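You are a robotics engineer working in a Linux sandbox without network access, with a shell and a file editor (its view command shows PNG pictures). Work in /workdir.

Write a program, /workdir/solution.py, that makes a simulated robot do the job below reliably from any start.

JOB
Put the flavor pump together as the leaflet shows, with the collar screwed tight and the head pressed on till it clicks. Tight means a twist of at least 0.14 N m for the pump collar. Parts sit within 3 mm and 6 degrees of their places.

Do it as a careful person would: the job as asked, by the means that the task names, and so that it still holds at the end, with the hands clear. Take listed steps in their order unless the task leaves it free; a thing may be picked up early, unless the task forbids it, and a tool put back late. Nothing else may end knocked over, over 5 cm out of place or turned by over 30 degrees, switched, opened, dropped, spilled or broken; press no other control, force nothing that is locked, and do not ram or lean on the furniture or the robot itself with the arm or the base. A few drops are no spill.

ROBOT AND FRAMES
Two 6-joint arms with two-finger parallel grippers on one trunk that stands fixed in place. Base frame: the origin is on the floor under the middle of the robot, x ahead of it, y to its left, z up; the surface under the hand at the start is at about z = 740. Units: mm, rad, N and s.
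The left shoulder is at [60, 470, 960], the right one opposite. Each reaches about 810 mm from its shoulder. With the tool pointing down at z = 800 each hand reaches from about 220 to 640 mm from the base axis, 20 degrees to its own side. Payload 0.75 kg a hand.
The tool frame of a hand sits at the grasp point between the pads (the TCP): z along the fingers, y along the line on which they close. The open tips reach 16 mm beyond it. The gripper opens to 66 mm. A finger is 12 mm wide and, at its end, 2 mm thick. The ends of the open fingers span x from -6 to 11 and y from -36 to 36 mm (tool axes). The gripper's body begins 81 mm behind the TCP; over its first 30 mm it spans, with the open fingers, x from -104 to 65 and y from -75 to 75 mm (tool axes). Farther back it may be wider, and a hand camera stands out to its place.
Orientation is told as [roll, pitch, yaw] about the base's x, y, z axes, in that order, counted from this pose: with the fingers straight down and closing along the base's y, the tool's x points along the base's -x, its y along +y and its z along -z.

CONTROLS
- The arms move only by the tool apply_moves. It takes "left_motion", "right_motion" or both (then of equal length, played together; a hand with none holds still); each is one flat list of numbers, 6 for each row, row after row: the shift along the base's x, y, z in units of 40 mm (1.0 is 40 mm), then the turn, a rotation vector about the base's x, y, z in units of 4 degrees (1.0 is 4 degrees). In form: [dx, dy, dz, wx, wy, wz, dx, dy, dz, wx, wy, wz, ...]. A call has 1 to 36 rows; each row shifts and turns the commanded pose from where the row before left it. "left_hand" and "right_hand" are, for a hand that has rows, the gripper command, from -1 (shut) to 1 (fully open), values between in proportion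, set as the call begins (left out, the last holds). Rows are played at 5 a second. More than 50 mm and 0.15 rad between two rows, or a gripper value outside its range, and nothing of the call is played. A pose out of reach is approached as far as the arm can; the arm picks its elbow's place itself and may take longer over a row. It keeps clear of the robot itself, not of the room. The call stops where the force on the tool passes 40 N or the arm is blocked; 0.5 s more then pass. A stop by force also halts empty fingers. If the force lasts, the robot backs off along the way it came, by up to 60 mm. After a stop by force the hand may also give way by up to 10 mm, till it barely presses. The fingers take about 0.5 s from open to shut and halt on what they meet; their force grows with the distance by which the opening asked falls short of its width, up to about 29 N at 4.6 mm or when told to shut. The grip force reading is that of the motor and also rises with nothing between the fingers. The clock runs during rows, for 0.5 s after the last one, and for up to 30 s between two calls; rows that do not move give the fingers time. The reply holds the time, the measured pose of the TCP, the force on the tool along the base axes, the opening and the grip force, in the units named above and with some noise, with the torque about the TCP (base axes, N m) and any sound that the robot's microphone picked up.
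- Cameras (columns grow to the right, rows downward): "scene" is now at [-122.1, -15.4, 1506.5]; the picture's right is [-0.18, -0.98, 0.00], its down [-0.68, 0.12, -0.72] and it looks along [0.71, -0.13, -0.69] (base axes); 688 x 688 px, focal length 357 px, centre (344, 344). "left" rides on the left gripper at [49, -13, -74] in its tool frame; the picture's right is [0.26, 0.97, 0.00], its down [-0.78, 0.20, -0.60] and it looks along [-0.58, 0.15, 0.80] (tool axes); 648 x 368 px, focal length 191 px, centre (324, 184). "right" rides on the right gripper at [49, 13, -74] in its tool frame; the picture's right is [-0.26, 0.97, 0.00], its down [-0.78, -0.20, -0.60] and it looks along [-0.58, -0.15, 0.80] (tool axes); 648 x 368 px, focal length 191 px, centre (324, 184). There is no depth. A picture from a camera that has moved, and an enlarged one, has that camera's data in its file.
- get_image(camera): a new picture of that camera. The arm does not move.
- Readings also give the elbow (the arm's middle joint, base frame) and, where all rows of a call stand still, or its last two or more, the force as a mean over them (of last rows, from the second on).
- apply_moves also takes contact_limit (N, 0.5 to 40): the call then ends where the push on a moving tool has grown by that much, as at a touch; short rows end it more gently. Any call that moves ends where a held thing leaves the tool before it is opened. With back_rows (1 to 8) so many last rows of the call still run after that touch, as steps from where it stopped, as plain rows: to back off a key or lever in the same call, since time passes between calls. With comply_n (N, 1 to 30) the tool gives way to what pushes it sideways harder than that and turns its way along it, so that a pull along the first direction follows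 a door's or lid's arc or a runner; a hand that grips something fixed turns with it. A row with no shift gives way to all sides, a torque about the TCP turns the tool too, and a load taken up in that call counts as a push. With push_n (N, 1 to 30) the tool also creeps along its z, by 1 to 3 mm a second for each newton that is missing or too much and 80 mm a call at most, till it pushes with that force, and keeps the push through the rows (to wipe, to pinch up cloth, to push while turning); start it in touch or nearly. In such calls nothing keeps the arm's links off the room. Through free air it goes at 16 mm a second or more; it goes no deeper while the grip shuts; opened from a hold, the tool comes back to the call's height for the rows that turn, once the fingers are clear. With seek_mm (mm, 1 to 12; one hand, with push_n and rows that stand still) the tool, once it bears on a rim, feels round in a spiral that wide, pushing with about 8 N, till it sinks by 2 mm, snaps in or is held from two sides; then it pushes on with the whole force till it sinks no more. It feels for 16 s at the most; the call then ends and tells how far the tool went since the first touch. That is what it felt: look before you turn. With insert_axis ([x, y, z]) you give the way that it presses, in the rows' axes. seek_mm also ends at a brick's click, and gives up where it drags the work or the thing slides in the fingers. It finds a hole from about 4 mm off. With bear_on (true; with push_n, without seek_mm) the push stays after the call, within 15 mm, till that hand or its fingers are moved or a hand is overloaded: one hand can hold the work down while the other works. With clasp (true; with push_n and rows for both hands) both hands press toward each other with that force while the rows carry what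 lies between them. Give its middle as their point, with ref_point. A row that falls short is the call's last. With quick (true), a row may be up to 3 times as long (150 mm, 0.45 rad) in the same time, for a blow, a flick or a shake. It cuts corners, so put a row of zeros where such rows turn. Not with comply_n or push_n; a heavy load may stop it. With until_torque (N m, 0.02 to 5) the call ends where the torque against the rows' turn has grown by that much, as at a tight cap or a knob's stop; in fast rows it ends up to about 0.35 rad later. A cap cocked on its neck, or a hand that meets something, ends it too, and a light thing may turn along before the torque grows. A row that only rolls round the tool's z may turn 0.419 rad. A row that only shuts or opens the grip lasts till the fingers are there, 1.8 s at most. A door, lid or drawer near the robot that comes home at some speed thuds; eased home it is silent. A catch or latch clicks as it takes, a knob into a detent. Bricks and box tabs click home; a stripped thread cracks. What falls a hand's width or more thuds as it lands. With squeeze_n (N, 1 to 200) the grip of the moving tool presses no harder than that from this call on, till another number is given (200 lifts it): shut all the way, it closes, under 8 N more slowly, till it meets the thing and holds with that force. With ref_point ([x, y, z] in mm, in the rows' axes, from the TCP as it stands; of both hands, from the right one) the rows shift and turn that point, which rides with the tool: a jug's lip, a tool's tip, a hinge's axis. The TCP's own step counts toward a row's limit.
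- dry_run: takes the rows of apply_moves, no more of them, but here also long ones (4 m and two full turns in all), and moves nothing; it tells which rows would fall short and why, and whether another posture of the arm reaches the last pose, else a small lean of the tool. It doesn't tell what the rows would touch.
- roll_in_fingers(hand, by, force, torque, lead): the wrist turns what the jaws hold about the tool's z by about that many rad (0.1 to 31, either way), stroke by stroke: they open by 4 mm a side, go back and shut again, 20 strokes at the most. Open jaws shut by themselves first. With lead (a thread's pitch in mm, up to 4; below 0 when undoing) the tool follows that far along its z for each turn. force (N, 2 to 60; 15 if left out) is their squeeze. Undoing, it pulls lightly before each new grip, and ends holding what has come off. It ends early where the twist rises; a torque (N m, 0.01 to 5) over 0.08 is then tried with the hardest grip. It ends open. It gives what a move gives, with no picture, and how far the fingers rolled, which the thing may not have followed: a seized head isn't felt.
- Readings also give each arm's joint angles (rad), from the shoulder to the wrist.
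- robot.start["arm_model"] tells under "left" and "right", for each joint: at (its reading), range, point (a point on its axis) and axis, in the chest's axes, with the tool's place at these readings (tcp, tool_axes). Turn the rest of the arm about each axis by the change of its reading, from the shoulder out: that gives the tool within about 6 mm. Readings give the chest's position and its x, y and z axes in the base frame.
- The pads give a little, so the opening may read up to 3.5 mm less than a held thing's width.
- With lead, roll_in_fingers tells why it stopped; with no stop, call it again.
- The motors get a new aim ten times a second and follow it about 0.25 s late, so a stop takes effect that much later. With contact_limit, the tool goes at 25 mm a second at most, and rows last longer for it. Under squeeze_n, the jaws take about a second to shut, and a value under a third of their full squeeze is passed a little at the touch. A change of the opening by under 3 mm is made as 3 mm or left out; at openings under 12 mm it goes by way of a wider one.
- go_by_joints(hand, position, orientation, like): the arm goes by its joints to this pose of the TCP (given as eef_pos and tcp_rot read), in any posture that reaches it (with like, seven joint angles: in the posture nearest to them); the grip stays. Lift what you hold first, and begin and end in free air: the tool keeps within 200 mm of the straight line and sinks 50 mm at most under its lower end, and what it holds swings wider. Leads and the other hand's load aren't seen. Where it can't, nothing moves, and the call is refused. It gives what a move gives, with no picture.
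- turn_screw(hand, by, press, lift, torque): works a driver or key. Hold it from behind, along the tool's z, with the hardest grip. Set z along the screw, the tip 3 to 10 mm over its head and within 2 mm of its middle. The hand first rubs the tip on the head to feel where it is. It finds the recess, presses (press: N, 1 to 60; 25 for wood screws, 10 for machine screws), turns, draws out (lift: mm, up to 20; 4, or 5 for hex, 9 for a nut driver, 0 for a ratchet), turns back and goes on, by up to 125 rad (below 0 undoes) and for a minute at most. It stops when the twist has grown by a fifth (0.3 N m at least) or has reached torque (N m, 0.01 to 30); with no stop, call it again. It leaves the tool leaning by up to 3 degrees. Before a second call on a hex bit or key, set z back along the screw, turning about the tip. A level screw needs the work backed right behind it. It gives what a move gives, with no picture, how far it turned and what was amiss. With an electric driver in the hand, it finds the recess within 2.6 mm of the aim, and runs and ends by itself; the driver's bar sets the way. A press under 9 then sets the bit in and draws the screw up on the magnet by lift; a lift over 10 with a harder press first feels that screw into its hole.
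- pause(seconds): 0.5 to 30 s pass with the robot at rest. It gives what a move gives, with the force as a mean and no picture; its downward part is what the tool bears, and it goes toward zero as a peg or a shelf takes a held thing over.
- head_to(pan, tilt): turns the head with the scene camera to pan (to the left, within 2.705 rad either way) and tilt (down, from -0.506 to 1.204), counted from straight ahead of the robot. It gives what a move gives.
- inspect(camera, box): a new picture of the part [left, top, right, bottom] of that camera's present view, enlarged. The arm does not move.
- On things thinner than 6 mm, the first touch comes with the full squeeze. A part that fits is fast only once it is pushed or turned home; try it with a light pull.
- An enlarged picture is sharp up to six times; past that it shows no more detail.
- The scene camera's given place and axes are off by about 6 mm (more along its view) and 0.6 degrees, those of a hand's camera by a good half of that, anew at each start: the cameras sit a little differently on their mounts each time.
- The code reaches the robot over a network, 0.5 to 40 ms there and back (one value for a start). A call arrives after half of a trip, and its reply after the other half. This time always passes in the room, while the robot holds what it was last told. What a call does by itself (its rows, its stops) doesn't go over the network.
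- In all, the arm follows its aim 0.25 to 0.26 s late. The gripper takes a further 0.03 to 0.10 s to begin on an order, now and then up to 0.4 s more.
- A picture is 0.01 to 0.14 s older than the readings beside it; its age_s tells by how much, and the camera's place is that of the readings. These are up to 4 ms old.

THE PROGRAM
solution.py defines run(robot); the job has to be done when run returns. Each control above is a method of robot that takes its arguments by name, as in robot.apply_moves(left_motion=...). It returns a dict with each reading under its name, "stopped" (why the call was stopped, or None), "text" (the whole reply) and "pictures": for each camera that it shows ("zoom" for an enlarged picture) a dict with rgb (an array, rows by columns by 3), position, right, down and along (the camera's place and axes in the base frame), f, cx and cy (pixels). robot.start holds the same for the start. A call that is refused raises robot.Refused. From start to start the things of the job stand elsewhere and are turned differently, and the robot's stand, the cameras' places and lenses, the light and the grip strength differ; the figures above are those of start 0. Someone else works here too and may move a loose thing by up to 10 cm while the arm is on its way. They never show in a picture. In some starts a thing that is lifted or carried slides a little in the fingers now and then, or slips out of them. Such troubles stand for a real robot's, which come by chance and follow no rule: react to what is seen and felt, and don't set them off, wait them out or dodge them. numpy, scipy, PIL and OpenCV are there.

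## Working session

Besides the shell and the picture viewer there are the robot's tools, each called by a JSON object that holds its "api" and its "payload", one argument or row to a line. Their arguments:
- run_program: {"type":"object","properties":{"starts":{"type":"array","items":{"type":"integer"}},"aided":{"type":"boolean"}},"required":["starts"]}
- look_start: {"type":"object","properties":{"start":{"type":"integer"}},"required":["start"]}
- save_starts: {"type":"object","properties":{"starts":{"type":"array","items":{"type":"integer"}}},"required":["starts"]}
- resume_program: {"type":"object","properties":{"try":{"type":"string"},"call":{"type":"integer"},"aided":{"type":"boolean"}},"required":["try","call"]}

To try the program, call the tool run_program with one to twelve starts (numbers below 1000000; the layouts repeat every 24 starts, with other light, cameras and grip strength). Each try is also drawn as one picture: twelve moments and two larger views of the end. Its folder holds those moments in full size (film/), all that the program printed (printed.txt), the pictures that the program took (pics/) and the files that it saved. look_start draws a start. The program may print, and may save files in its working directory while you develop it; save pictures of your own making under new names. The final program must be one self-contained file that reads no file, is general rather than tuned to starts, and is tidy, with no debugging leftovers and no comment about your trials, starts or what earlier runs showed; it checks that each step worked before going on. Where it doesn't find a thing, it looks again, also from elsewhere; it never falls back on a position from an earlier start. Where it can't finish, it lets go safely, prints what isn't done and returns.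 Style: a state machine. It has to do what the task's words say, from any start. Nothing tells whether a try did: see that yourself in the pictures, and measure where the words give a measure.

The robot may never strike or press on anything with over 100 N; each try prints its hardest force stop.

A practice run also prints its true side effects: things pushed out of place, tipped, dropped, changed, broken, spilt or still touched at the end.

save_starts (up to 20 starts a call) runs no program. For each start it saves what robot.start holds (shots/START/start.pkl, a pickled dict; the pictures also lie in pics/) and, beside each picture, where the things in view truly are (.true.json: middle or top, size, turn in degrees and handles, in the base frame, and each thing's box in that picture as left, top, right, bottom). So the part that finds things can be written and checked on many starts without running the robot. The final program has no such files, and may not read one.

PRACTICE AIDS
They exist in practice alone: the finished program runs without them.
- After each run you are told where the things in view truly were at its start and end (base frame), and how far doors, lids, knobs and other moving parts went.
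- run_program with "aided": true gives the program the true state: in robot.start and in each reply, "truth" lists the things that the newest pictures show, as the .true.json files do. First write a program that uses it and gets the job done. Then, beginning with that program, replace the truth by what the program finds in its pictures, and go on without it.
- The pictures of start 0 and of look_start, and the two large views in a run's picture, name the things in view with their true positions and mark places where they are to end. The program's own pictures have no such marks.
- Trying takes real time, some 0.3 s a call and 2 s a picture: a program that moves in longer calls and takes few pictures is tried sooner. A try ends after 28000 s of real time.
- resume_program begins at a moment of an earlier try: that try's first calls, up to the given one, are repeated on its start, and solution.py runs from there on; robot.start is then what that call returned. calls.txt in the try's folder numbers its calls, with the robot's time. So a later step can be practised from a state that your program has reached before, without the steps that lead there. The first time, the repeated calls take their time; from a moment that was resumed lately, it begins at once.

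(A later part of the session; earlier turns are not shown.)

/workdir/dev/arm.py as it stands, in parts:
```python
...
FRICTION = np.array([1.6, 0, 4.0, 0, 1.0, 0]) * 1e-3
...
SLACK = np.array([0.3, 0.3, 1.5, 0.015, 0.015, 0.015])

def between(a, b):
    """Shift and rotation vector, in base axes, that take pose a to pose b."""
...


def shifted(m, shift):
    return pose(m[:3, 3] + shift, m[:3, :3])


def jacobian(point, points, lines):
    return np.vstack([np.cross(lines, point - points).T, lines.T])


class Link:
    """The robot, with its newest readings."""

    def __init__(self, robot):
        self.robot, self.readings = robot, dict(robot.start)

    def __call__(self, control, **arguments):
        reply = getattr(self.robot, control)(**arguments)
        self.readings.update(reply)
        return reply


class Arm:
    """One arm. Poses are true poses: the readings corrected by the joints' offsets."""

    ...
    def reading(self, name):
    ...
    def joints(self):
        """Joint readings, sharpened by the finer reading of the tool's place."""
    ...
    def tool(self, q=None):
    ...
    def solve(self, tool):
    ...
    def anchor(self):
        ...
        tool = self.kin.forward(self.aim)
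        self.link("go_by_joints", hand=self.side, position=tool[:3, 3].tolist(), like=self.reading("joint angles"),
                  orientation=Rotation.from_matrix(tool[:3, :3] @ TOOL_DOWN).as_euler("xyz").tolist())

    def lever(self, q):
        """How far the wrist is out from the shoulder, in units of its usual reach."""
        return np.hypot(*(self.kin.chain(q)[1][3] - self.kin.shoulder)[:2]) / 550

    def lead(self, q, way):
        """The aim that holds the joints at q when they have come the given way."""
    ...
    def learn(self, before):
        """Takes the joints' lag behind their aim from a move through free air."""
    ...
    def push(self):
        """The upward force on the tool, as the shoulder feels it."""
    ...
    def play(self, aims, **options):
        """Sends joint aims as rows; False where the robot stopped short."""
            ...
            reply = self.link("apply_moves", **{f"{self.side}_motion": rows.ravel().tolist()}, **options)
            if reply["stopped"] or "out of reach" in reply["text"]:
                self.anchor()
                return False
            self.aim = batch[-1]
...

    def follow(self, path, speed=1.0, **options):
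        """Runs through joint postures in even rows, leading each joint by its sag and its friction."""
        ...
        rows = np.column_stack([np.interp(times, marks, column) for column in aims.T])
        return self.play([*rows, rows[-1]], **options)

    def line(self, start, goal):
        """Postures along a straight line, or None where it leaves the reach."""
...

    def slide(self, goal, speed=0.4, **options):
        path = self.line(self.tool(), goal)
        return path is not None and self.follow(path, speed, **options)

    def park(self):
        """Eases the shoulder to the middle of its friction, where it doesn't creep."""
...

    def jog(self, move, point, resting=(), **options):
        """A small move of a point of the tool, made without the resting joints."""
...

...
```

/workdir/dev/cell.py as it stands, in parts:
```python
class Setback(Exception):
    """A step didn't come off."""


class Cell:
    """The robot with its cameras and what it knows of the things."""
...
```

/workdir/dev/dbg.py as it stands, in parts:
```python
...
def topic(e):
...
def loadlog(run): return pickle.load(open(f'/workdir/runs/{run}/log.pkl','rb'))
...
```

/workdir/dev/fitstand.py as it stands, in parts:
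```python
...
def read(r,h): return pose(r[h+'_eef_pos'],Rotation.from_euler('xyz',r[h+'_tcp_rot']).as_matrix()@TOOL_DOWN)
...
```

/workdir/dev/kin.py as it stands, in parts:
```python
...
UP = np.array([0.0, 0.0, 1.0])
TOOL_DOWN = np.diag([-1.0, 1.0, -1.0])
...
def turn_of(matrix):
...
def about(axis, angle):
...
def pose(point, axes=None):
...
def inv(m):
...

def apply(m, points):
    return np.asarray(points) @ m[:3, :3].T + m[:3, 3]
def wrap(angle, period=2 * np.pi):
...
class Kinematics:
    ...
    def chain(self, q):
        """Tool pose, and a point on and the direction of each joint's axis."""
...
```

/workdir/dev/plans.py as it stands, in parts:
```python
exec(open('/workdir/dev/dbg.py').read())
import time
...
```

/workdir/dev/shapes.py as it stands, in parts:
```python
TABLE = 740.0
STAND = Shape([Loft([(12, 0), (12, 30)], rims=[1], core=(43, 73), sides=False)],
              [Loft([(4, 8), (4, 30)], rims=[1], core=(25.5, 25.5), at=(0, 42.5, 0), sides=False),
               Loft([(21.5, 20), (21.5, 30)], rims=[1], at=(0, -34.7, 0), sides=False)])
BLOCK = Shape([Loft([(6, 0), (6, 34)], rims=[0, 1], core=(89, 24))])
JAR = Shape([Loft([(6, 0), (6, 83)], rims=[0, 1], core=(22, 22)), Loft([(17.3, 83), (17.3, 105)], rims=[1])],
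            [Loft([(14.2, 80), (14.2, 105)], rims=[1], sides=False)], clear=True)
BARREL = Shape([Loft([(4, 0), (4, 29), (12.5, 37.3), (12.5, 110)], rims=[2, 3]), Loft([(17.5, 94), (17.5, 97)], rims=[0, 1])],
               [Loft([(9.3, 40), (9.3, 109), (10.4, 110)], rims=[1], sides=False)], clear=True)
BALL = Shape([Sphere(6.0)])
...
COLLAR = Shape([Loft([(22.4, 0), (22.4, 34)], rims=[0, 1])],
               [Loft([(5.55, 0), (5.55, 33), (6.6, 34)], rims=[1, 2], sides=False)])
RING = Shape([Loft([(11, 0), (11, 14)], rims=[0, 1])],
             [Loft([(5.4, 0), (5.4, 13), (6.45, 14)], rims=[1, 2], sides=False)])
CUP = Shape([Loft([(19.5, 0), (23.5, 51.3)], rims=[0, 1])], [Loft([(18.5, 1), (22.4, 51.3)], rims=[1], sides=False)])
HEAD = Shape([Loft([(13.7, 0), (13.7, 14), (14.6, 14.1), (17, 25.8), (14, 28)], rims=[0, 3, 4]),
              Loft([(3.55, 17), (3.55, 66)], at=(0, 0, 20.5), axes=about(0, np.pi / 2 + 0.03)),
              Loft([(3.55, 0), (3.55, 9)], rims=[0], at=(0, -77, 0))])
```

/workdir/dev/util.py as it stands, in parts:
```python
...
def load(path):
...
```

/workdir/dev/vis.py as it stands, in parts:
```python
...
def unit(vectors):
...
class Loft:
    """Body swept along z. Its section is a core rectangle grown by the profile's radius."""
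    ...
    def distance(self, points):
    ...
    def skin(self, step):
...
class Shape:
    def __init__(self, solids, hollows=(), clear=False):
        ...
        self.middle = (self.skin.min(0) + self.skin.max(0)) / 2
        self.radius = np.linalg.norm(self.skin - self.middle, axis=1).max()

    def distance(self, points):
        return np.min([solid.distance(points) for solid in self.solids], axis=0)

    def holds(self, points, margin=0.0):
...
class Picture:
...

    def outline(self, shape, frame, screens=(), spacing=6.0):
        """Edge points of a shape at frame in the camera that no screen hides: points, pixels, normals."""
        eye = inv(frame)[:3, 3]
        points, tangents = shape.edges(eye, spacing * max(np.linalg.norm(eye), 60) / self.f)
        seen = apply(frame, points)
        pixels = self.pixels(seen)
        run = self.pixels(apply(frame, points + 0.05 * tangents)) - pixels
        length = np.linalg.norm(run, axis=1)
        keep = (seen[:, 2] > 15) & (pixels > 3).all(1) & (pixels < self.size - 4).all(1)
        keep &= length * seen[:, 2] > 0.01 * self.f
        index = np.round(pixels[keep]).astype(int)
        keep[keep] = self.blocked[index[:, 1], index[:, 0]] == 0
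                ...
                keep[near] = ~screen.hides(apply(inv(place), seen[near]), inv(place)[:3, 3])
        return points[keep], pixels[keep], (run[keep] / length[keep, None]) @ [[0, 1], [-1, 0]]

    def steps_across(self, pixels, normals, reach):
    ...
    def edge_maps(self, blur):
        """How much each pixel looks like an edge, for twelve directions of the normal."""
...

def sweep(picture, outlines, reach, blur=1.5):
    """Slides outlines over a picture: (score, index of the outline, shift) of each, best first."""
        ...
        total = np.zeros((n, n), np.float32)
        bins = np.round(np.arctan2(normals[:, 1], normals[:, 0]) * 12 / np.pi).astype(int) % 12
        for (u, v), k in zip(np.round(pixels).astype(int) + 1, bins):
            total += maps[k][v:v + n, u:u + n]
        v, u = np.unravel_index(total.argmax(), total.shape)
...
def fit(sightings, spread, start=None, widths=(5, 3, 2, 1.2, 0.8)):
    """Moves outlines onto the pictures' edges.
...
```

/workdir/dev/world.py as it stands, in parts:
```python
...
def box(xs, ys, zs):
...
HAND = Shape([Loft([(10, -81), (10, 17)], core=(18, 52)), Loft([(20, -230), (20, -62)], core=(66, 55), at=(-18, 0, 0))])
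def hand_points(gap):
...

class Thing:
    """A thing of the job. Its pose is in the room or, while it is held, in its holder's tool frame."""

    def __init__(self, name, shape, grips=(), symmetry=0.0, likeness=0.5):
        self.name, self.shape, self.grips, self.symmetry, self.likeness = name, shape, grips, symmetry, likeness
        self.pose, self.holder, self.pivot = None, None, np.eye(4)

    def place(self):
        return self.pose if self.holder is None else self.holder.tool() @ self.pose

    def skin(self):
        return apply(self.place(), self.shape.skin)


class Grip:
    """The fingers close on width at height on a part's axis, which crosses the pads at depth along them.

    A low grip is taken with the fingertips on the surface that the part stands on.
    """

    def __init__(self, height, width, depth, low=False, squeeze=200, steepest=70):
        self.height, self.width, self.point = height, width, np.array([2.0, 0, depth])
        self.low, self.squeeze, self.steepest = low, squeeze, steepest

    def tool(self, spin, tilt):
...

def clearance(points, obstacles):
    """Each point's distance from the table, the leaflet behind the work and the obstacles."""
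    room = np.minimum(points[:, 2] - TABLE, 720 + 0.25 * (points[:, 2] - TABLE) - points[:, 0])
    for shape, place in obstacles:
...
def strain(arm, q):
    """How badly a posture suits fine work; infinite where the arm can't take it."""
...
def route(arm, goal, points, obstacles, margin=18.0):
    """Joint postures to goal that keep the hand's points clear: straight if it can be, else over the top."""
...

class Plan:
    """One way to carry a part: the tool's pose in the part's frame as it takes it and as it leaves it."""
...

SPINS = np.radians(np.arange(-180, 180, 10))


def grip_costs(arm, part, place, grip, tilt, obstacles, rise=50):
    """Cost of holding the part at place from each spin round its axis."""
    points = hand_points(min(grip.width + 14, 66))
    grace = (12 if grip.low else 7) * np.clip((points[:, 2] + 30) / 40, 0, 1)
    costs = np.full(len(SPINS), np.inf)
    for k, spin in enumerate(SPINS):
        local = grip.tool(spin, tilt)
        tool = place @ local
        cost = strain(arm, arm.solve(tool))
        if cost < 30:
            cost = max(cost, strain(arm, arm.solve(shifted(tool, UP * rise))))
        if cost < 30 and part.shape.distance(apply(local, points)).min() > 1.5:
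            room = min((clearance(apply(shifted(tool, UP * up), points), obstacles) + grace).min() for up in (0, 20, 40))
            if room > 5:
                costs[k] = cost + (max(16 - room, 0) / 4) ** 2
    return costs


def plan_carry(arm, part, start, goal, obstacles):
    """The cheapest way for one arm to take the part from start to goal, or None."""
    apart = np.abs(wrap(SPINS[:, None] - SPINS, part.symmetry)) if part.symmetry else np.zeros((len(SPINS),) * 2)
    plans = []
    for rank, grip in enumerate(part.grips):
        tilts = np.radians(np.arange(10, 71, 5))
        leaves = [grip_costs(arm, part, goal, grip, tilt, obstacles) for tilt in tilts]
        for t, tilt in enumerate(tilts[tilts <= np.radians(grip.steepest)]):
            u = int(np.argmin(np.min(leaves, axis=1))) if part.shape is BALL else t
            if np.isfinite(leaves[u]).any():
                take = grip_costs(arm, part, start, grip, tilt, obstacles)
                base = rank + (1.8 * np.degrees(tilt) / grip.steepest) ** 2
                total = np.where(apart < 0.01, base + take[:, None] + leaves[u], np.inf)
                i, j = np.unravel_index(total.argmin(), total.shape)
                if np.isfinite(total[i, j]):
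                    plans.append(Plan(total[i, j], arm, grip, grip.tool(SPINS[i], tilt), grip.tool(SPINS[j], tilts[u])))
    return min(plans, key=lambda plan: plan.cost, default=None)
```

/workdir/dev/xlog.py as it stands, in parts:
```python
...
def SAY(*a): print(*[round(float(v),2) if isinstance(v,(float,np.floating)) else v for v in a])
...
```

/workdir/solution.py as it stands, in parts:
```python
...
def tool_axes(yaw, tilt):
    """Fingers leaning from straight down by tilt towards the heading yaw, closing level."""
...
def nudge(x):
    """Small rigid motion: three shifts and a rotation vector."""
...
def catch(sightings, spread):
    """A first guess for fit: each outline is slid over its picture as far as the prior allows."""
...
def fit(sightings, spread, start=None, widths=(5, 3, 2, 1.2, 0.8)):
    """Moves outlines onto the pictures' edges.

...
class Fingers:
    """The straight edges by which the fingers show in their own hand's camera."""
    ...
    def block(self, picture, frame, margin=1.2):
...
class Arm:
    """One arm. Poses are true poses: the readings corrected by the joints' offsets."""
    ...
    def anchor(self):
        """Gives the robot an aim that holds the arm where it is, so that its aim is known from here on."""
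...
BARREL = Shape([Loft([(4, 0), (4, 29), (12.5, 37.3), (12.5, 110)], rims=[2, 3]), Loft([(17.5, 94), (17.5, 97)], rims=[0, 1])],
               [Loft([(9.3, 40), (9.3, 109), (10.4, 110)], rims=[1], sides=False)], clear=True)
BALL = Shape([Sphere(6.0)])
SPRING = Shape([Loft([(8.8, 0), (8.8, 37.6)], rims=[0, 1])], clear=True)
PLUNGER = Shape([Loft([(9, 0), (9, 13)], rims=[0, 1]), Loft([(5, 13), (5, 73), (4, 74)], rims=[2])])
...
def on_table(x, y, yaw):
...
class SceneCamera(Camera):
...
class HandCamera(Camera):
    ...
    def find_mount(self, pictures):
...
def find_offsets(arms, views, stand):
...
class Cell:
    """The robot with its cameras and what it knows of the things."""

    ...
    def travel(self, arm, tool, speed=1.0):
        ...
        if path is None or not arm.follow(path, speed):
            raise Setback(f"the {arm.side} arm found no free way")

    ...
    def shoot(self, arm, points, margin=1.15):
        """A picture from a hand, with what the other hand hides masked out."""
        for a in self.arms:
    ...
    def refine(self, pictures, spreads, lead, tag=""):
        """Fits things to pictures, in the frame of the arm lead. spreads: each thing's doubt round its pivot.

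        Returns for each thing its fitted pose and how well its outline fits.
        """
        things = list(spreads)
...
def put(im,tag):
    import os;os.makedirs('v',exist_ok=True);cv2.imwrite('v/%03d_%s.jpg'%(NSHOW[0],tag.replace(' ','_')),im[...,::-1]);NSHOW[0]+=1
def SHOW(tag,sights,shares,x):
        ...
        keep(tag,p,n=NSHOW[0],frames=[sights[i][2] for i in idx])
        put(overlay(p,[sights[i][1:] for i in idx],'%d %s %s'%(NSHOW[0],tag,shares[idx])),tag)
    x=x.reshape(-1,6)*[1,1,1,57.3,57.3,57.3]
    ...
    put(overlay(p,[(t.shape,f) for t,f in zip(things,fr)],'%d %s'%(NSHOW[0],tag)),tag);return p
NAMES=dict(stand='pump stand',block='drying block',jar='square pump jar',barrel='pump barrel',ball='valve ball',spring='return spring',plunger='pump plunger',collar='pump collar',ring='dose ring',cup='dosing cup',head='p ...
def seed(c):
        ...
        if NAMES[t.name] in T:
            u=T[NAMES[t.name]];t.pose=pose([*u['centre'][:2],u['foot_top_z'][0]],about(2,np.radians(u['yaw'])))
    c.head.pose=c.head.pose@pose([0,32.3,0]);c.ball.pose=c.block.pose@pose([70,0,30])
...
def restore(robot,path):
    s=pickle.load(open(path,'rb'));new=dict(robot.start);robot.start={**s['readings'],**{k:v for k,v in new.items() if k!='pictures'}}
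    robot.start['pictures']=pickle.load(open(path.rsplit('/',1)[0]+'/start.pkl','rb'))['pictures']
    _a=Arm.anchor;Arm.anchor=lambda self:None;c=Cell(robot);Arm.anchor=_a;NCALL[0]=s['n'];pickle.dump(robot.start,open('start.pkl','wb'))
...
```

```bash
cd /workdir/dev; cp -r /workdir/dev /workdir/dev_old; python3 - <<'EOF'
s=open('vis.py').read()
s=s.replace('''        self.radius = np.linalg.norm(self.skin - self.middle, axis=1).max()

''','''        self.radius = np.linalg.norm(self.skin - self.middle, axis=1).max()
        spots = np.random.default_rng(0).uniform(self.skin.min(0), self.skin.max(0), (2000, 3))
        self.inside = spots[self.distance(spots) < -2][:30]

''')
s=s.replace('''    def outline(self, shape, frame, screens=(), spacing=6.0):
        """Edge points of a shape at frame in the camera that no screen hides: points, pixels, normals."""
        eye = inv(frame)[:3, 3]
        points, tangents = shape.edges(eye, spacing * max(np.linalg.norm(eye), 60) / self.f)
        seen = apply(frame, points)
        pixels = self.pixels(seen)
        run = self.pixels(apply(frame, points + 0.05 * tangents)) - pixels
        length = np.linalg.norm(run, axis=1)
        keep = (seen[:, 2] > 15) & (pixels > 3).all(1) & (pixels < self.size - 4).all(1)
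        keep &= length * seen[:, 2] > 0.01 * self.f
''','''    def contour(self, shape, frame, spacing=6.0):
        """Edge points of a shape at frame in the camera, with their pixels and normals."""
        eye = inv(frame)[:3, 3]
        points, tangents = shape.edges(eye, spacing * max(np.linalg.norm(eye), 60) / self.f)
        seen = apply(frame, points)
        pixels = self.pixels(seen)
        run = self.pixels(apply(frame, points + 0.05 * tangents)) - pixels
        keep = (seen[:, 2] > 15) & (np.linalg.norm(run, axis=1) * seen[:, 2] > 0.01 * self.f)
        return points[keep], pixels[keep], unit(run[keep]) @ [[0, 1], [-1, 0]]

    def outline(self, shape, frame, screens=()):
        """The part of the contour that is in the picture and that neither mask nor screens hide."""
        points, pixels, normals = self.contour(shape, frame)
        seen = apply(frame, points)
        keep = (pixels > 3).all(1) & (pixels < self.size - 4).all(1)
''')
s=s.replace('''        return points[keep], pixels[keep], (run[keep] / length[keep, None]) @ [[0, 1], [-1, 0]]
''','''        return points[keep], pixels[keep], normals[keep]
''')
s=s.replace('''        bins = np.round(np.arctan2(normals[:, 1], normals[:, 0]) * 12 / np.pi).astype(int) % 12
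        for (u, v), k in zip(np.round(pixels).astype(int) + 1, bins):
''','''        for (u, v), k in zip(np.round(pixels).astype(int) + 1, directions(normals)):
''')
s=s.replace('''def sweep(picture''','''def directions(normals):
    return np.round(np.arctan2(normals[:, 1], normals[:, 0]) * 12 / np.pi).astype(int) % 12


def sweep(picture''')
open('vis.py','w').write(s)
EOF
cat > scan.py <<'EOF'
class Patch:
    """A piece of the table as one picture shows it."""

    STEP = 3.0

    def __init__(self, picture, xs, ys):
        self.picture, self.view = picture, inv(picture.pose)
        x, y = np.meshgrid(np.arange(*xs, self.STEP), np.arange(*ys, self.STEP))
        self.spots = np.dstack([x, y, np.full(x.shape, TABLE)])
        self.open = (picture.blocked == 0).astype(np.float32)
        shown = self.gather([self.open], np.zeros((1, 3))) > 0.9
        tones = self.gather([picture.tone], np.zeros((1, 3)))[shown]
        self.tint = picture.tone - (np.median(tones, axis=0) if len(tones) else 0)

    def gather(self, images, points):
        """For each spot, the mean of what the images hold where the points lie from that spot."""
        picture = self.picture
        lens = np.array([[picture.f, 0, picture.centre[0]], [0, picture.f, picture.centre[1]], [0, 0, 1]])
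        return sum(cv2.warpPerspective(image, lens @ np.column_stack([self.view[:3, :2] * self.STEP, seen]),
                                       self.spots.shape[1::-1], flags=cv2.WARP_INVERSE_MAP | cv2.INTER_LINEAR)
                   for image, seen in zip(images, apply(self.view, points + self.spots[0, 0]))) / len(points)

    def search(self, thing, attitudes, obstacles):
        """The free spot and the attitude in which outline and colour match the thing best: (score, pose)."""
        edges = [m * self.open for m in self.picture.edge_maps(2.0)]
        colour = self.open / (1 + (((self.tint - thing.tint) / thing.tint_spread) ** 2).sum(2) / 3).astype(np.float32) ** 2
        free = np.ones(self.spots.shape[:2])
        for shape, place in obstacles:
            free *= shape.distance(apply(inv(place), self.spots + UP * 8)) > 3
        best = (0.0, None)
        for attitude in attitudes:
            points, _, normals = self.picture.contour(thing.shape, self.view @ shifted(attitude, self.spots.mean((0, 1))))
            if len(points) >= 8:
                scores = self.gather([edges[k] for k in directions(normals)], apply(attitude, points))
                scores *= free * np.sqrt(self.gather([colour] * len(thing.shape.inside), apply(attitude, thing.shape.inside)))
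                if scores.max() > best[0]:
                    best = scores.max(), shifted(attitude, self.spots.reshape(-1, 3)[scores.argmax()])
        return best
EOF
cat > t_scan.py <<'EOF'
exec(open('dbg.py').read());exec(open('scan.py').read())
import time
class T: pass
D=dict(stand=(STAND,(-.2,-.12,-.23),(.25,.04,.05),360),block=(BLOCK,(-.8,.13,-.03),(.25,.07,.08),180),jar=(JAR,(-.2,-.07,-.09),(.2,.035,.045),90),collar=(COLLAR,(-1,-.1,-.23),(.25,.06,.09),0),
 ring=(RING,(-.66,.73,-.14),(.3,.2,.1),0),cup=(CUP,(-.33,-.07,-.17),(.45,.08,.14),0),head=(HEAD,(-.96,-.13,-.25),(.25,.06,.09),360))
for k in (3,29,7,33,11,12):
    L=loadlog('024_start%d'%k)['log'];P=[e for e in L if e['tag']=='truth'][0]['poses']
    areas=[topic(e) for e in L if e['tag']=='area'];hands=[topic(e) for e in L if e['tag']=='hand']
    t0=time.time()
    sets=[[Patch(p,(230,720),ys) for p,ys in zip(areas,((-470,-40),(-70,380)))]]
    if k in(3,7): sets.append([Patch(p,(x,x+130),(y,y+130)) for p,s in zip(hands,(1,-1)) for x in(330,460,590) for y in s*170+np.array([-195,-65,65])])
    for patches in sets:
      out=[]
      for n,(s,tint,sp,sym) in D.items():
        t=T();t.shape,t.tint,t.tint_spread=s,np.array(tint),np.array(sp)
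        att=[pose([0,0,0],about(2,np.radians(a))) for a in (np.arange(0,sym,6) if sym else [0])]
        sc,ps=max([p.search(t,att,[]) for p in patches],key=lambda r:r[0])
        ex=[(Shape([Loft([(35,0),(35,30)])]),P[n])]
        s2,p2=max([p.search(t,att,ex) for p in patches],key=lambda r:r[0])
        who=min(D,key=lambda m:np.linalg.norm(P[m][:2,3]-p2[:2,3]));d=np.linalg.norm(P[who][:2,3]-p2[:2,3])
        out.append('%s %.2f(%.0f,%.0f)/%.2f%s'%(n,sc,np.linalg.norm(ps[:2,3]-P[n][:2,3]),np.degrees(wrap(np.arctan2(ps[1,0],ps[0,0])-np.arctan2(P[n][1,0],P[n][0,0]),np.radians(sym or 1))),s2,who[:3] if d<60 else '?'))
      print(k,' | '.join(out),'%.0fs'%(time.time()-t0))
EOF
python3 t_scan.py
```

```text
3 stand 0.50(9,-2)/0.26? | block 0.54(12,1)/0.38blo | jar 0.41(9,1)/0.21jar | collar 0.57(7,-0)/0.34cup | ring 0.47(11,0)/0.07? | cup 0.42(7,-0)/0.33jar | head 0.56(12,-1)/0.33cup 25s
3 stand 0.23(81,178)/0.23? | block 0.34(17,7)/0.27blo | jar 0.29(22,1)/0.19jar | collar 0.41(18,-0)/0.23col | ring 0.33(11,0)/0.06? | cup 0.42(108,-0)/0.42col | head 0.34(442,-103)/0.34col 47s
29 stand 0.47(11,-1)/0.26? | block 0.61(13,-2)/0.40blo | jar 0.45(15,1)/0.25jar | collar 0.59(16,0)/0.37cup | ring 0.46(11,0)/0.08? | cup 0.38(11,-0)/0.33sta | head 0.51(13,3)/0.34col 26s
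7 stand 0.53(12,0)/0.26? | block 0.50(21,-1)/0.36blo | jar 0.37(13,4)/0.21jar | collar 0.54(9,-0)/0.27cup | ring 0.47(16,-0)/0.07blo | cup 0.41(8,-0)/0.33sta | head 0.50(17,-2)/0.29cup 26s
7 stand 0.24(47,90)/0.24sta | block 0.33(20,-1)/0.22blo | jar 0.29(12,10)/0.19? | collar 0.51(4,-0)/0.27? | ring 0.38(15,-0)/0.07? | cup 0.43(7,-0)/0.38col | head 0.30(384,-74)/0.30col 48s
33 stand 0.61(15,-2)/0.32sta | block 0.53(17,3)/0.36blo | jar 0.38(14,3)/0.23jar | collar 0.50(14,0)/0.27cup | ring 0.47(14,0)/0.07? | cup 0.40(200,-0)/0.40col | head 0.50(18,1)/0.31col 27s
11 stand 0.55(8,-0)/0.28sta | block 0.54(6,-1)/0.30blo | jar 0.27(10,-4)/0.16jar | collar 0.52(9,-0)/0.31cup | ring 0.45(8,0)/0.07blo | cup 0.39(8,-0)/0.34sta | head 0.52(5,3)/0.32col 26s
12 stand 0.65(20,-2)/0.37sta | block 0.58(21,-2)/0.37blo | jar 0.41(18,1)/0.31jar | collar 0.54(19,-0)/0.32cup | ring 0.45(22,-0)/0.07blo | cup 0.41(16,-0)/0.30col | head 0.56(19,1)/0.31col 28s
```

```bash
cd /workdir/dev; cat > scan.py <<'EOF'
class Overview:
    """A picture of the table, made ready to be searched for things. xs, ys: the part that it is to cover."""

    STEP = 3.0

    def __init__(self, picture, xs, ys, piece=1000):
        self.picture, self.view = picture, inv(picture.pose)
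        self.pieces = [((x, min(x + piece, xs[1])), (y, min(y + piece, ys[1])))
                       for x in np.arange(*xs, piece) for y in np.arange(*ys, piece)]
        self.open = (picture.blocked == 0).astype(np.float32)
        self.edges = [m * self.open for m in picture.edge_maps(2.0)]
        spots, here = self.spots(xs, ys), np.zeros((1, 3))
        tones = self.gather(spots, [picture.tone], here)[self.gather(spots, [self.open], here) > 0]
        self.tint = picture.tone - (np.median(tones, axis=0) if len(tones) else 0)

    def spots(self, xs, ys):
        x, y = np.meshgrid(np.arange(*xs, self.STEP), np.arange(*ys, self.STEP))
        return np.dstack([x, y, np.full(x.shape, TABLE)])

    def gather(self, spots, images, points):
        """For each spot, the mean of what the images hold where the points lie from that spot."""
        picture = self.picture
        lens = np.array([[picture.f, 0, picture.centre[0]], [0, picture.f, picture.centre[1]], [0, 0, 1]])
        return sum(cv2.warpPerspective(image, lens @ np.column_stack([self.view[:3, :2] * self.STEP, seen]),
                                       spots.shape[1::-1], flags=cv2.WARP_INVERSE_MAP)
                   for image, seen in zip(images, apply(self.view, points + spots[0, 0]))) / len(points)

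    def search(self, thing, attitudes, obstacles=(), pieces=None):
        """For each piece, the free spot and the attitude that suit the thing's outline and colour best."""
        mean, spread = np.float32(thing.tint)
        colour = self.open / (1 + (((self.tint - mean) / spread) ** 2).sum(2) / 3) ** 2
        for piece in pieces or self.pieces:
            spots, best = self.spots(*piece), (0.0, None)
            free = np.ones(spots.shape[:2])
            for shape, place in obstacles:
                free *= shape.distance(apply(inv(place), spots + UP * 8)) > 3
            for attitude in attitudes:
                points, _, normals = self.picture.contour(thing.shape, self.view @ shifted(attitude, spots.mean((0, 1))))
                if len(points) >= 8:
                    every = len(points) // 70 + 1
                    edges = [self.edges[k] for k in directions(normals[::every])]
                    inside = apply(attitude, thing.shape.inside)
                    scores = free * self.gather(spots, edges, apply(attitude, points[::every]))
                    scores *= np.sqrt(self.gather(spots, [colour] * len(inside), inside))
                    if scores.max() > best[0]:
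                        best = scores.max(), shifted(attitude, spots.reshape(-1, 3)[scores.argmax()])
            yield best

    def rate(self, thing, place, reach=9):
        """How well the thing shows at about this pose."""
        x, y = place[:2, 3]
        piece = ((x - reach, x + reach + 1), (y - reach, y + reach + 1))
        return next(self.search(thing, [shifted(place, [-x, -y, -TABLE])], pieces=[piece]))[0]

    def settle(self, thing, place):
        """The pose, slid and turned on the table till the outline fits best, and how well it fits."""
        def moved(x):
            return pose(place[:3, 3] + [x[0], x[1], 0], about(2, x[2]) @ place[:3, :3])

        x, _, shares = fit(lambda x: [(self.picture, thing.shape, self.view @ moved(x))], [4, 4, 0.08], widths=(3, 2, 1.3, 1.0))
        return moved(x), np.nan_to_num(shares[0])
EOF
sed -i 's/self.inside = spots\[self.distance(spots) < -2\]\[:30\]/self.inside = spots[self.distance(spots) < -2][:20]/' vis.py
cat > t_scan.py <<'EOF'
exec(open('dbg.py').read());exec(open('scan.py').read())
import time
class T: pass
D=dict(stand=(STAND,(-.2,-.12,-.23),(.25,.04,.05),360),block=(BLOCK,(-.8,.13,-.03),(.25,.07,.08),180),collar=(COLLAR,(-1,-.1,-.23),(.25,.06,.09),0),head=(HEAD,(-.96,-.13,-.25),(.25,.06,.09),360),
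 ring=(RING,(-.66,.73,-.14),(.3,.2,.1),0),jar=(JAR,(-.2,-.07,-.09),(.2,.035,.045),90),cup=(CUP,(-.33,-.07,-.17),(.45,.08,.14),0))
for k in (3,29,7,33,11,12):
    L=loadlog('024_start%d'%k)['log'];P=[e for e in L if e['tag']=='truth'][0]['poses']
    areas=[topic(e) for e in L if e['tag']=='area']
    t0=time.time()
    ov=[Overview(p,(230,720),ys) for p,ys in zip(areas,((-470,-40),(-70,380)))]
    out=[];obs=[];th={}
    for n,(s,tint,sp,sym) in D.items():
        t=T();t.shape,t.tint=s,(tint,sp);th[n]=t
        t.att=[pose([0,0,0],about(2,np.radians(a))) for a in (np.arange(0,sym,7.5) if sym else [0])]
        sc,ps,o=max([r+(o,) for o in ov for r in o.search(t,t.att,obs)],key=lambda r:r[0])
        t.pose,sh=o.settle(t,ps);obs.append((s,t.pose));ps=t.pose
        t.txt='%s %.2f,%.2f,%.2f(%.0f,%.0f)'%(n,sc,sh,max(o.rate(t,ps) for o in ov),np.linalg.norm(ps[:2,3]-P[n][:2,3]),np.degrees(wrap(np.arctan2(ps[1,0],ps[0,0])-np.arctan2(P[n][1,0],P[n][0,0]),np.radians(sym or 1))))
    dt=time.time()-t0
    for n,t in th.items():
        sc,ps,o=max([r+(o,) for o in ov for r in o.search(t,t.att,obs+[(Shape([Loft([(45,0),(45,30)])]),t.pose)])],key=lambda r:r[0])
        out.append(t.txt+'/%.2f,%.2f'%(sc,o.settle(t,ps)[1]))
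    print(k,' | '.join(out),'%.0fs'%dt)
EOF
python3 t_scan.py
```

```text
3 stand 0.42,0.81,0.55(9,-0)/0.27,0.31 | block 0.45,0.76,0.55(13,1)/0.28,0.27 | collar 0.56,0.79,0.60(8,0)/0.21,0.20 | head 0.52,0.68,0.58(12,-0)/0.35,0.22 | ring 0.49,0.73,0.52(12,0)/0.07,0.19 | jar 0.41,0.57,0.42(9,1)/0.18,0.19 | cup 0.40,0.60,0.39(8,0)/0.32,0.28 4s
29 stand 0.44,0.87,0.56(12,0)/0.21,0.25 | block 0.59,0.90,0.63(13,-0)/0.27,0.20 | collar 0.55,0.85,0.62(14,-0)/0.24,0.37 | head 0.52,0.56,0.54(12,-10)/0.33,0.19 | ring 0.46,0.72,0.52(12,0)/0.07,0.19 | jar 0.44,0.54,0.47(14,2)/0.21,0.24 | cup 0.38,0.64,0.43(14,0)/0.30,0.24 4s
7 stand 0.49,0.68,0.58(13,0)/0.27,0.29 | block 0.44,0.65,0.53(18,0)/0.21,0.28 | collar 0.55,0.77,0.60(10,-0)/0.18,0.20 | head 0.49,0.66,0.53(15,-0)/0.27,0.29 | ring 0.49,0.71,0.50(14,0)/0.07,0.23 | jar 0.40,0.51,0.39(12,1)/0.20,0.21 | cup 0.41,0.66,0.44(9,0)/0.31,0.36 4s
33 stand 0.64,0.80,0.66(16,0)/0.23,0.28 | block 0.57,0.83,0.63(18,0)/0.24,0.39 | collar 0.50,0.73,0.49(15,0)/0.17,0.19 | head 0.47,0.73,0.50(17,0)/0.30,0.26 | ring 0.46,0.73,0.50(15,0)/0.07,0.16 | jar 0.41,0.49,0.45(14,3)/0.18,0.22 | cup 0.40,0.66,0.44(13,0)/0.34,0.23 4s
11 stand 0.57,0.78,0.65(8,-1)/0.23,0.34 | block 0.54,0.82,0.58(8,-0)/0.19,0.20 | collar 0.52,0.74,0.52(10,0)/0.18,0.45 | head 0.51,0.72,0.53(6,-0)/0.29,0.20 | ring 0.46,0.60,0.51(7,0)/0.07,0.27 | jar 0.28,0.38,0.29(9,-4)/0.14,0.18 | cup 0.39,0.55,0.39(9,0)/0.27,0.24 4s
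12 stand 0.59,0.75,0.72(20,-0)/0.24,0.31 | block 0.61,0.81,0.62(22,-0)/0.23,0.32 | collar 0.53,0.79,0.59(19,0)/0.19,0.14 | head 0.54,0.71,0.56(19,-1)/0.30,0.20 | ring 0.46,0.72,0.51(21,0)/0.07,0.18 | jar 0.43,0.50,0.43(19,2)/0.19,0.22 | cup 0.40,0.60,0.45(17,0)/0.25,0.23 4s
```

```bash
cd /workdir/dev; python3 - <<'EOF'
s=open('scan.py').read()
a=s.index('    def rate(self');
s=s[:a]+'''    def settle(self, thing, place):
        """The pose, slid and turned on the table till the outline fits best, and how well it fits."""
        def moved(x):
            return pose(place[:3, 3] + [x[0], x[1], 0], about(2, x[2]) @ place[:3, :3])

        x, _, shares = fit(lambda x: [(self.picture, thing.shape, self.view @ moved(x))], [4, 4, 0.08], widths=(3, 2, 1.3, 1.0))
        return moved(x), np.nan_to_num(shares[0])


def pick_out(overviews, thing, attitudes, obstacles=(), pieces=None):
    """The best match of a thing in some overviews: its rating, which is over 1 for a true one, and its pose."""
    found = [(*match, view) for view in overviews for match in view.search(thing, attitudes, obstacles, pieces)]
    best = (0.0, None)
    for score, place, view in sorted(found, key=lambda match: -match[0])[:3]:
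        if score > 0.1:
            place, share = view.settle(thing, place)
            best = max(best, (np.sqrt(score * share) / (0.8 * thing.likeness), place), key=lambda match: match[0])
    return best


def confirm(overviews, thing, place, reach=9):
    """The like, for a thing that is thought to be at about this pose."""
    x, y = place[:2, 3]
    piece = ((x - reach, x + reach + 1), (y - reach, y + reach + 1))
    return pick_out(overviews, thing, [shifted(place, [-x, -y, -TABLE])], pieces=[piece])
'''
open('scan.py','w').write(s)

s=open('shapes.py').read()
s=s.replace("(10.4, 110)], rims=[1], sides=False)], clear=True)","(10.4, 110)], rims=[1], sides=False)])")
s+='''
# Colours against the table's, as mean and spread of log brightness, red less green and green less blue.
GREY = ((-0.2, -0.12, -0.23), (0.25, 0.04, 0.05))
BROWN = ((-0.8, 0.13, -0.03), (0.25, 0.07, 0.08))
CLEAR = ((-0.2, -0.07, -0.09), (0.2, 0.035, 0.045))
WHITE = ((-0.08, -0.09, -0.17), (0.25, 0.05, 0.06))
STEEL = ((-0.33, -0.07, -0.17), (0.45, 0.08, 0.14))
BLACK = ((-1.0, -0.11, -0.24), (0.25, 0.06, 0.09))
RED = ((-0.66, 0.73, -0.14), (0.3, 0.2, 0.1))
'''
open('shapes.py','w').write(s)

s=open('kin.py').read()
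s=s.replace('''def apply(m, points):''','''def shifted(m, shift):
    return pose(m[:3, 3] + shift, m[:3, :3])


def between(a, b):
    """Shift and rotation vector, in base axes, that take pose a to pose b."""
    return np.append(b[:3, 3] - a[:3, 3], turn_of(b[:3, :3] @ a[:3, :3].T))


def spun(angle):
    return pose(np.zeros(3), about(2, angle))


def yaw_of(m):
    return np.arctan2(m[1, 0] - m[0, 1], m[0, 0] + m[1, 1])


def upright(m):
    return pose(m[:3, 3], about(2, yaw_of(m)))


def apply(m, points):''')
open('kin.py','w').write(s)

s=open('arm.py').read()
a=s.index('def between(');b=s.index('def jacobian(')
s=s[:a]+s[b:]
s=s.replace('''        self.link("go_by_joints", hand=self.side, position=tool[:3, 3].tolist(), like=self.reading("joint angles"),
                  orientation=Rotation.from_matrix(tool[:3, :3] @ TOOL_DOWN).as_euler("xyz").tolist())
''','''        try:
            self.link("go_by_joints", hand=self.side, position=tool[:3, 3].tolist(), like=self.reading("joint angles"),
                      orientation=Rotation.from_matrix(tool[:3, :3] @ TOOL_DOWN).as_euler("xyz").tolist())
        except self.link.robot.Refused:
            self.aim = self.joints()
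''')
a=s.index('    def jog(');
s=s[:a]+'''    def joint_step(self, move, point, resting=()):
        """The turns that give a point of the tool a small move, without the resting joints."""
        q = self.joints()
        slopes = jacobian(apply(self.tool(q), point), *self.kin.chain(q + self.offsets)[1:]) / SLACK[:, None]
        slopes[:, list(resting)] = 0
        return np.linalg.solve(slopes.T @ slopes + np.eye(6) / 0.03 ** 2, slopes.T @ (move / SLACK))

    def jog(self, move, point, resting=()):
        step = self.joint_step(move, point, resting)
        way = np.where(np.abs(step) > 2e-4, np.sign(step), self.way * (np.arange(6) != 1))
        aim = self.aim + step + (way - self.way) * FRICTION
        if way[1] != self.way[1]:
            aim[1] = self.lead(self.joints() + step, way * 0.85)[1]
        self.way = way
        return self.play([aim, aim])

    def settle(self, goal, point=(0, 0, 0), level=0.5, height=1.2, rounds=14):
        """Brings a point of the tool to where it is in the pose goal, in free air."""
        for _ in range(rounds):
            miss, before = self.miss(goal, point), self.joints()
            off, turned = np.hypot(*miss[:2]), np.abs(miss[3:]).max()
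            TRACE.append([0, *miss[:3], self.push(), self.way[1], 1e3 * (self.aim - before)[1], 1e3 * self.sag[1], 1e3 * self.sag[-1], self.lever(before)])
            if off < level and abs(miss[2]) < height and turned < 0.015:
                break
            resting = [0] * int(off < 1.5 and turned < 0.02) + [1] * int(abs(miss[2]) < height)
            gain = 0.55 if off < 1.5 else 0.85
            if not self.jog(miss * [gain, gain, 0.85, 0.4, 0.4, 0.4], point, resting):
                raise Setback(f"the {self.side} arm was stopped")
            self.learn(before)

    def sink(self, goal, point=(0, 0, 0), steer=0.0, force=3.5):
        """Lowers a point of the tool to where it is in goal, or till it presses with force.

        It is steered closely for the first steer mm and loosely after that. Returns the height that is left.
        """
        top = -self.miss(goal, point)[2]
        for _ in range(int(max(top, 0) / 2) + 15):
            miss = self.miss(goal, point)
            TRACE.append([1, *miss[:3], self.push(), self.way[1], 1e3 * (self.aim - self.joints())[1], *self.reading("wrist_force")])
            if miss[2] > -0.7 or self.push() > force:
                break
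            closely = top + miss[2] < steer
            gain = 0.5 if closely else 0.4 * max(1 - 1.5 / max(np.hypot(*miss[:2]), 0.1), 0)
            drop = min(2.0 if closely else 3.0, max(-miss[2], 1.5))
            if not self.jog(np.array([*miss[:2] * gain, -drop, 0, 0, 0]), point):
                raise Setback(f"the {self.side} arm was stopped")
        return -self.miss(goal, point)[2]

    def bear_down(self, goal, point, force):
        """Presses straight down towards goal, with up to force; True once something has clicked."""
        for _ in range(45):
            miss = self.miss(goal, point)
            TRACE.append([2, *miss[:3], self.push(), *np.degrees(miss[3:]), self.gap()])
            if miss[2] > 0 or self.push() > force:
                break
            aim = self.aim + self.joint_step(np.array([*miss[:2] * 0.6, -3.0, *miss[3:] * 0.4]), point)
            went_on = self.play([aim, aim])
            if any(sound in self.link.readings["text"] for sound in ("snap", "click")):
                return True
            if not went_on:
                break
        return False

    def relax(self):
        """Takes the load off all joints."""
        self.way = np.zeros(6)
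        aim = self.lead(self.joints(), self.way)
        self.play([*np.linspace(self.aim, aim, 6)[1:], aim])

    def gap(self):
        return self.reading("finger_gap")

    def grip(self, gap, **options):
        self.park()
        self.play([self.aim] * 5, **{f"{self.side}_hand": float(np.clip(gap / 33 - 1, -1, 1))}, **options)
        return self.gap()
'''
s=s.replace('''class Link:''','''class Setback(Exception):
    """Something didn't come off."""


class Link:''')
s=s.replace('''    def slide(self, goal, speed=0.4, **options):
        path = self.line(self.tool(), goal)
        return path is not None and self.follow(path, speed, **options)
''','''    def slide(self, goal, speed=0.4):
        path = self.line(self.tool(), goal)
        if path is None or not self.follow(path, speed):
            raise Setback(f"the {self.side} arm was stopped")
''')
s=s.replace("def follow(self, path, speed=1.0, **options):","def follow(self, path, speed=1.0):").replace("return self.play([*rows, rows[-1]], **options)","return self.play([*rows, rows[-1]])")
s=s.replace('''            if reply["stopped"] or "out of reach" in reply["text"]:
''','''            if reply["stopped"] or "out of reach" in reply["text"]:
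                SAY("  stop", self.side, reply["stopped"], "reach" if "out of reach" in reply["text"] else "", self.tool()[:3, 3], self.gap())
''')
open('arm.py','w').write(s)
EOF
cat /workdir/runs/023_start0/calls.txt | head -5; python3 - <<'EOF'
import pickle
d=pickle.load(open('/workdir/runs/023_start0/log.pkl','rb'))
for p in d['plays']:
    if 'snap' in p['text']: print(p['text'])
EOF
```

```text
1 0.8 s go_by_joints
2 1.5 s go_by_joints
3 6.9 s apply_moves
4 11.4 s apply_moves
5 11.4 s get_image
clock: 1253.8
left_eef_pos: [482.7, 92.5, 1017.6]
left_tcp_rot: [0.164, -0.584, -0.941]
left_wrist_force: [-0.2, -1.0, -0.7]
left_torque: [-0.01, 0.03, -0.01]
left_finger_gap: 62.0
left_grasp_force: 0.0
left_joint angles: [0.749, 0.34, 0.0, 1.367, -0.075, 0.833, -0.11]
left_elbow: [175.0, 364.1, 1223.0]
right_eef_pos: [580.6, 8.3, 942.3]
right_tcp_rot: [0.014, -0.955, 0.784]
right_wrist_force: [-1.1, -1.2, 19.7]
right_torque: [-0.16, 0.29, 0.05]
right_finger_gap: 31.5
right_grasp_force: 29.4
right_joint angles: [0.726, 0.782, 0.0, 1.037, 0.166, 0.377, -0.188]
right_elbow: [249.9, -302.1, 1130.9]
right joints allow a turn about the tool's z of: [3.142, -2.793]
chest position: [-0.2, -0.1, 959.9]
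chest axes: [[1.0, 0.0, 0.0004], [0.0, 1.0, 0.0], [-0.0004, 0.0, 1.0]]
head pan, tilt: [-0.18, 0.768]
heard: snap
```

```bash
cd /workdir/dev; python3 - <<'EOF'
s=open('world.py').read()
a=s.index('class Thing:');b=s.index('class Grip:')
s=s[:a]+'''class Thing:
    """A thing of the job. Its pose is in the room or, while it is held, in its holder's tool frame.

    symmetry: the turn after which it is the same again, 0 if it is round. likeness: the least share of its
    outline that shows in a picture. base: the thing that it sits on, None for the table.
    """

    def __init__(self, name, shape, tint, grips=(), symmetry=0.0, likeness=0.5):
        self.name, self.shape, self.tint, self.grips = name, shape, tint, grips
        self.symmetry, self.likeness = symmetry, likeness
        self.pose = self.base = self.holder = self.grip = None
        self.pivot = np.eye(4)

    def place(self):
        return self.pose if self.holder is None else self.holder.tool() @ self.pose

    def skin(self):
        return apply(self.place(), self.shape.skin)

    def turns(self, step):
        return np.arange(0, self.symmetry - 1e-6, step) if self.symmetry else [0.0]


'''+s[b:]
a=s.index('class Plan:')
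s=s[:a]+'''SPINS = np.radians(np.arange(-180, 180, 10))
TILTS = np.radians(np.arange(10, 71, 5))


def hold_cost(arm, grip, tool, obstacles, rise=50):
    """How badly it suits an arm to come down to the pose tool with its fingers a little open."""
    cost = strain(arm, arm.solve(tool))
    if cost < 30:
        cost = max(cost, strain(arm, arm.solve(shifted(tool, UP * rise))))
    if cost < 30:
        points = hand_points(grip.opening)
        grace = (12 if grip.low else 7) * np.clip((points[:, 2] + 30) / 40, 0, 1)
        room = min((clearance(apply(shifted(tool, UP * up), points), obstacles) + grace).min() for up in (0, 20, 40))
        if room > 5:
            return cost + (max(16 - room, 0) / 4) ** 2
    return np.inf


def hold_costs(arm, part, place, grip, obstacles, rise=50):
    """The cost of holding a part at place, by tilt and spin of the hand."""
    costs = np.full((len(TILTS), len(SPINS)), np.inf)
    for i, j in np.ndindex(costs.shape):
        local = grip.tool(SPINS[j], TILTS[i])
        cost = hold_cost(arm, grip, place @ local, obstacles, rise)
        if np.isfinite(cost) and part.shape.distance(apply(local, hand_points(grip.opening))).min() > 1.5:
            costs[i, j] = cost
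    return costs


class Plan:
    """One way to carry a part to goal: the tool's pose in the part's frame as it takes it and as it leaves it."""

    def __init__(self, cost, arm, grip, take, leave, goal):
        self.cost, self.arm, self.grip, self.take, self.leave, self.goal = cost, arm, grip, take, leave, goal


class Planner:
    """Finds ways to carry one part between places."""

    def __init__(self, arms, part, obstacles):
        self.arms, self.part, self.obstacles, self.known = arms, part, obstacles, {}

    def costs(self, arm, grip, place):
        key = (arm, grip, place.tobytes())
        if key not in self.known:
            self.known[key] = hold_costs(arm, self.part, place, grip, self.obstacles)
        return self.known[key]

    def carry(self, start, goal):
        """The cheapest way with one grip of one hand."""
        alike = np.abs(wrap(SPINS[:, None] - SPINS, self.part.symmetry or SPINS[1] - SPINS[0])) < 0.01
        best = Plan(np.inf, *[None] * 5)
        for arm, (rank, grip) in product(self.arms, enumerate(self.part.grips)):
            takes, leaves = self.costs(arm, grip, start), self.costs(arm, grip, goal)
            for t in np.flatnonzero(TILTS <= np.radians(grip.steepest)):
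                u = leaves.min(1).argmin() if self.part.shape is BALL else t
                base = rank + (1.8 * np.degrees(TILTS[t]) / grip.steepest) ** 2
                total = np.where(alike, base + takes[t][:, None] + leaves[u], np.inf)
                i, j = np.unravel_index(total.argmin(), total.shape)
                if total[i, j] < best.cost:
                    best = Plan(total[i, j], arm, grip, grip.tool(SPINS[i], TILTS[t]), grip.tool(SPINS[j], TILTS[u]), goal)
        return best

    def free_spots(self):
        """Poses on the table, near both arms, in which the part can be stood."""
        for x, y, yaw in product((340, 400, 460), range(-180, 181, 60), self.part.turns(np.pi / 2)):
            spot = on_table(x, y, yaw)
            if clearance(apply(spot, self.part.shape.skin) + UP * 25, self.obstacles).min() > 20:
                if clearance(apply(spot, self.part.shape.skin), self.obstacles, floor=-np.inf).min() > 20:
                    yield spot

    def first_leg(self, start, goal):
        """The way straight to goal or, where that is awkward, to a spot from which it goes on more easily."""
        best = self.carry(start, goal)
        least = best.cost - 5
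        for spot in self.free_spots() if least > 9 else ():
            first = self.carry(start, spot)
            cost = max(first.cost, self.carry(spot, goal).cost)
            if cost < least:
                best, least = first, cost
        return best


def plan_swing(arms, part, grip, obstacles):
    """The arm, the tilt and the range of spins with which a part is best turned where it sits."""
    options = []
    for arm in arms:
        costs = hold_costs(arm, part, part.pose, grip, obstacles, rise=10)
        for t, first, count in product(range(len(TILTS)), range(len(SPINS)), (3, 4, 5, 6)):
            worst = costs[t].take(range(first, first + count + 1), mode="wrap").max()
            options.append((worst + 3 * TILTS[t] + 20 / count, arm, TILTS[t], SPINS[first] + np.radians([10 * count, 0])))
    cost, *swing = min(options, key=lambda option: option[0])
    SAY("  swing", swing[0].side, cost, np.degrees(swing[1]), np.degrees(swing[2]))
    if not np.isfinite(cost):
        raise Setback(f"no hand can turn the {part.name}")
    return swing
'''
s=s.replace('''        self.low, self.squeeze, self.steepest = low, squeeze, steepest
''','''        self.low, self.squeeze, self.steepest, self.opening = low, squeeze, steepest, min(width + 14, 66)
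''')
s=s.replace('''def clearance(points, obstacles):''','''def clearance(points, obstacles, floor=TABLE):''').replace("np.minimum(points[:, 2] - TABLE, 720","np.minimum(points[:, 2] - floor, 720")
s=s.replace('''            if clearance(apply(spot, self.part.shape.skin) + UP * 25, self.obstacles).min() > 20:
                if clearance(apply(spot, self.part.shape.skin), self.obstacles, floor=-np.inf).min() > 20:
                    yield spot
''','''            if clearance(apply(spot, self.part.shape.skin), self.obstacles, floor=0).min() > 20:
                yield spot
''')
open('world.py','w').write(s)
EOF
cat > cell.py <<'EOF'
WORK_X = (230, 720)
WORK_YS = ((-470, -150), (-160, 100), (90, 380))
STAND_VIEWS = ((0.0, 0.38, 60, 925), (0.7, 0.52, 70, 925), (-0.6, 0.56, 80, 925), (0.1, 0.7, 150, 935))


def heading_to(arm, point):
    way = point - arm.kin.shoulder
    return np.arctan2(way[1], way[0])


class Cell:
    """The robot with its cameras and what it knows of the things."""

    def __init__(self, robot):
        self.link = Link(robot)
        self.arms = [Arm(self.link, "left"), Arm(self.link, "right")]
        self.cameras = {arm: HandCamera(self.link, arm) for arm in self.arms}
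        self.scene = SceneCamera(self.link)
        self.stand = Thing("stand", STAND, GREY, symmetry=2 * np.pi)
        self.block = Thing("drying block", BLOCK, BROWN, symmetry=np.pi)
        self.collar = Thing("collar", COLLAR, BLACK, [Grip(22, 45, 4)])
        self.head = Thing("head", HEAD, BLACK, [Grip(24, 34, 4)], 2 * np.pi)
        self.ring = Thing("dose ring", RING, RED, [Grip(8, 22, 12, low=True)])
        self.jar = Thing("jar", JAR, CLEAR, [Grip(99, 36, 8)], np.pi / 2, 0.3)
        self.cup = Thing("cup", CUP, STEEL, [Grip(40, 46, 4, squeeze=10)], likeness=0.47)
        self.barrel = Thing("barrel", BARREL, WHITE, [Grip(105.5, 25, 11)], likeness=0.35)
        self.ball = Thing("ball", BALL, STEEL, [Grip(6, 12, 14.5, low=True, steepest=30)], likeness=0.3)
        self.spring = Thing("spring", SPRING, STEEL, [Grip(30, 17.6, 6)], likeness=0.2)
        self.plunger = Thing("plunger", PLUNGER, WHITE, [Grip(52, 10, 5), Grip(64, 10, 5)])
        self.things = [self.stand, self.block, self.collar, self.head, self.ring, self.jar, self.cup,
                       self.barrel, self.ball, self.spring, self.plunger]
        self.wells = {self.barrel: pose([-70, 0, 6]), self.spring: pose([-20, 0, 22]),
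                      self.plunger: pose([25, 0, 23]), self.ball: pose([70, 0, 30])}
        for part in self.wells:
            part.base = self.block

    def other(self, arm):
        return self.arms[1 - self.arms.index(arm)]

    def load(self, arm):
        return next((thing for thing in self.things if thing.holder is arm), None)

    def riders(self, base):
        return [thing for thing in self.things if thing.base is base]

    def obstacles(self, *without):
        return [(t.shape, t.pose) for t in self.things if t.pose is not None and t.holder is None and t not in without]

    def note(self, thing, place):
        """Takes down a thing's pose; what sits on it goes along."""
        for rider in self.riders(thing):
            self.note(rider, place @ (self.wells[rider] if thing is self.block else inv(thing.pose) @ rider.pose))
        thing.pose = place

    # Moving about

    def bulk(self, arm):
        """Points of a hand and of what it holds, in the tool's frame."""
        part = self.load(arm)
        return np.vstack([hand_points(arm.gap()), *([apply(part.pose, part.shape.skin)] if part else [])])

    def room(self, arm, tool):
        return clearance(apply(tool, self.bulk(arm)), self.obstacles()).min()

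    def travel(self, arm, tool):
        goal = arm.solve(tool)
        path = None if goal is None else route(arm, goal, self.bulk(arm), self.obstacles() + [(HAND, self.other(arm).tool())])
        if path is None:
            raise Setback(f"the {arm.side} arm found no free way")
        if not arm.follow(path):
            raise Setback(f"the {arm.side} arm was stopped")

    def lifted(self, arm, tool, room):
        """The pose tool, raised as far as it takes to give the hand that much room."""
        return next((t for t in (shifted(tool, UP * up) for up in range(0, 150, 6)) if self.room(arm, t) >= room), tool)

    def rest(self, *arms):
        for arm in arms:
            side = np.sign(arm.kin.shoulder[1])
            tool = pose([370, 400 * side, 1030], tool_axes(-0.2 * side, 0.25))
            if np.linalg.norm(arm.tool()[:3, 3] - tool[:3, 3]) > 50:
                self.travel(arm, tool)

    def station(self, arm, eyes, obstacles):
        """Takes the hand's camera to the best of some (cost, place, tool axes); False if none will do."""
        options, points = [], hand_points(66)
        for cost, eye, axes in eyes:
            tool = pose(eye - axes @ self.cameras[arm].mount[:3, 3], axes)
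            room = clearance(apply(tool, points), self.obstacles() + obstacles).min()
            cost += 0.3 * strain(arm, arm.solve(tool)) + (max(40 - room, 0) / 8) ** 2
            options.append((cost if room > 18 else np.inf, tool))
        cost, tool = min(options, key=lambda option: option[0])
        if np.isfinite(cost) and np.abs(between(arm.tool(), tool) / np.repeat([25, 0.15], 3)).max() > 1:
            self.travel(arm, tool)
        if np.isfinite(cost) and arm.gap() < 60:
            arm.grip(66)
        return np.isfinite(cost)

    def watch(self, arm, target, busy):
        """Sets a hand up to look at the point target from the side, across the other hand's pose busy."""
        eyes = []
        for swing, distance in product(np.radians([0, -15, 15, -30, 30, -45, 45]), (190, 220, 250, 290)):
            heading = heading_to(arm, target) + swing
            across = np.cos(heading - np.arctan2(busy[1, 2], busy[0, 2]))
            eye = target - distance * (about(2, heading) @ about(1, 0.52))[:, 0]
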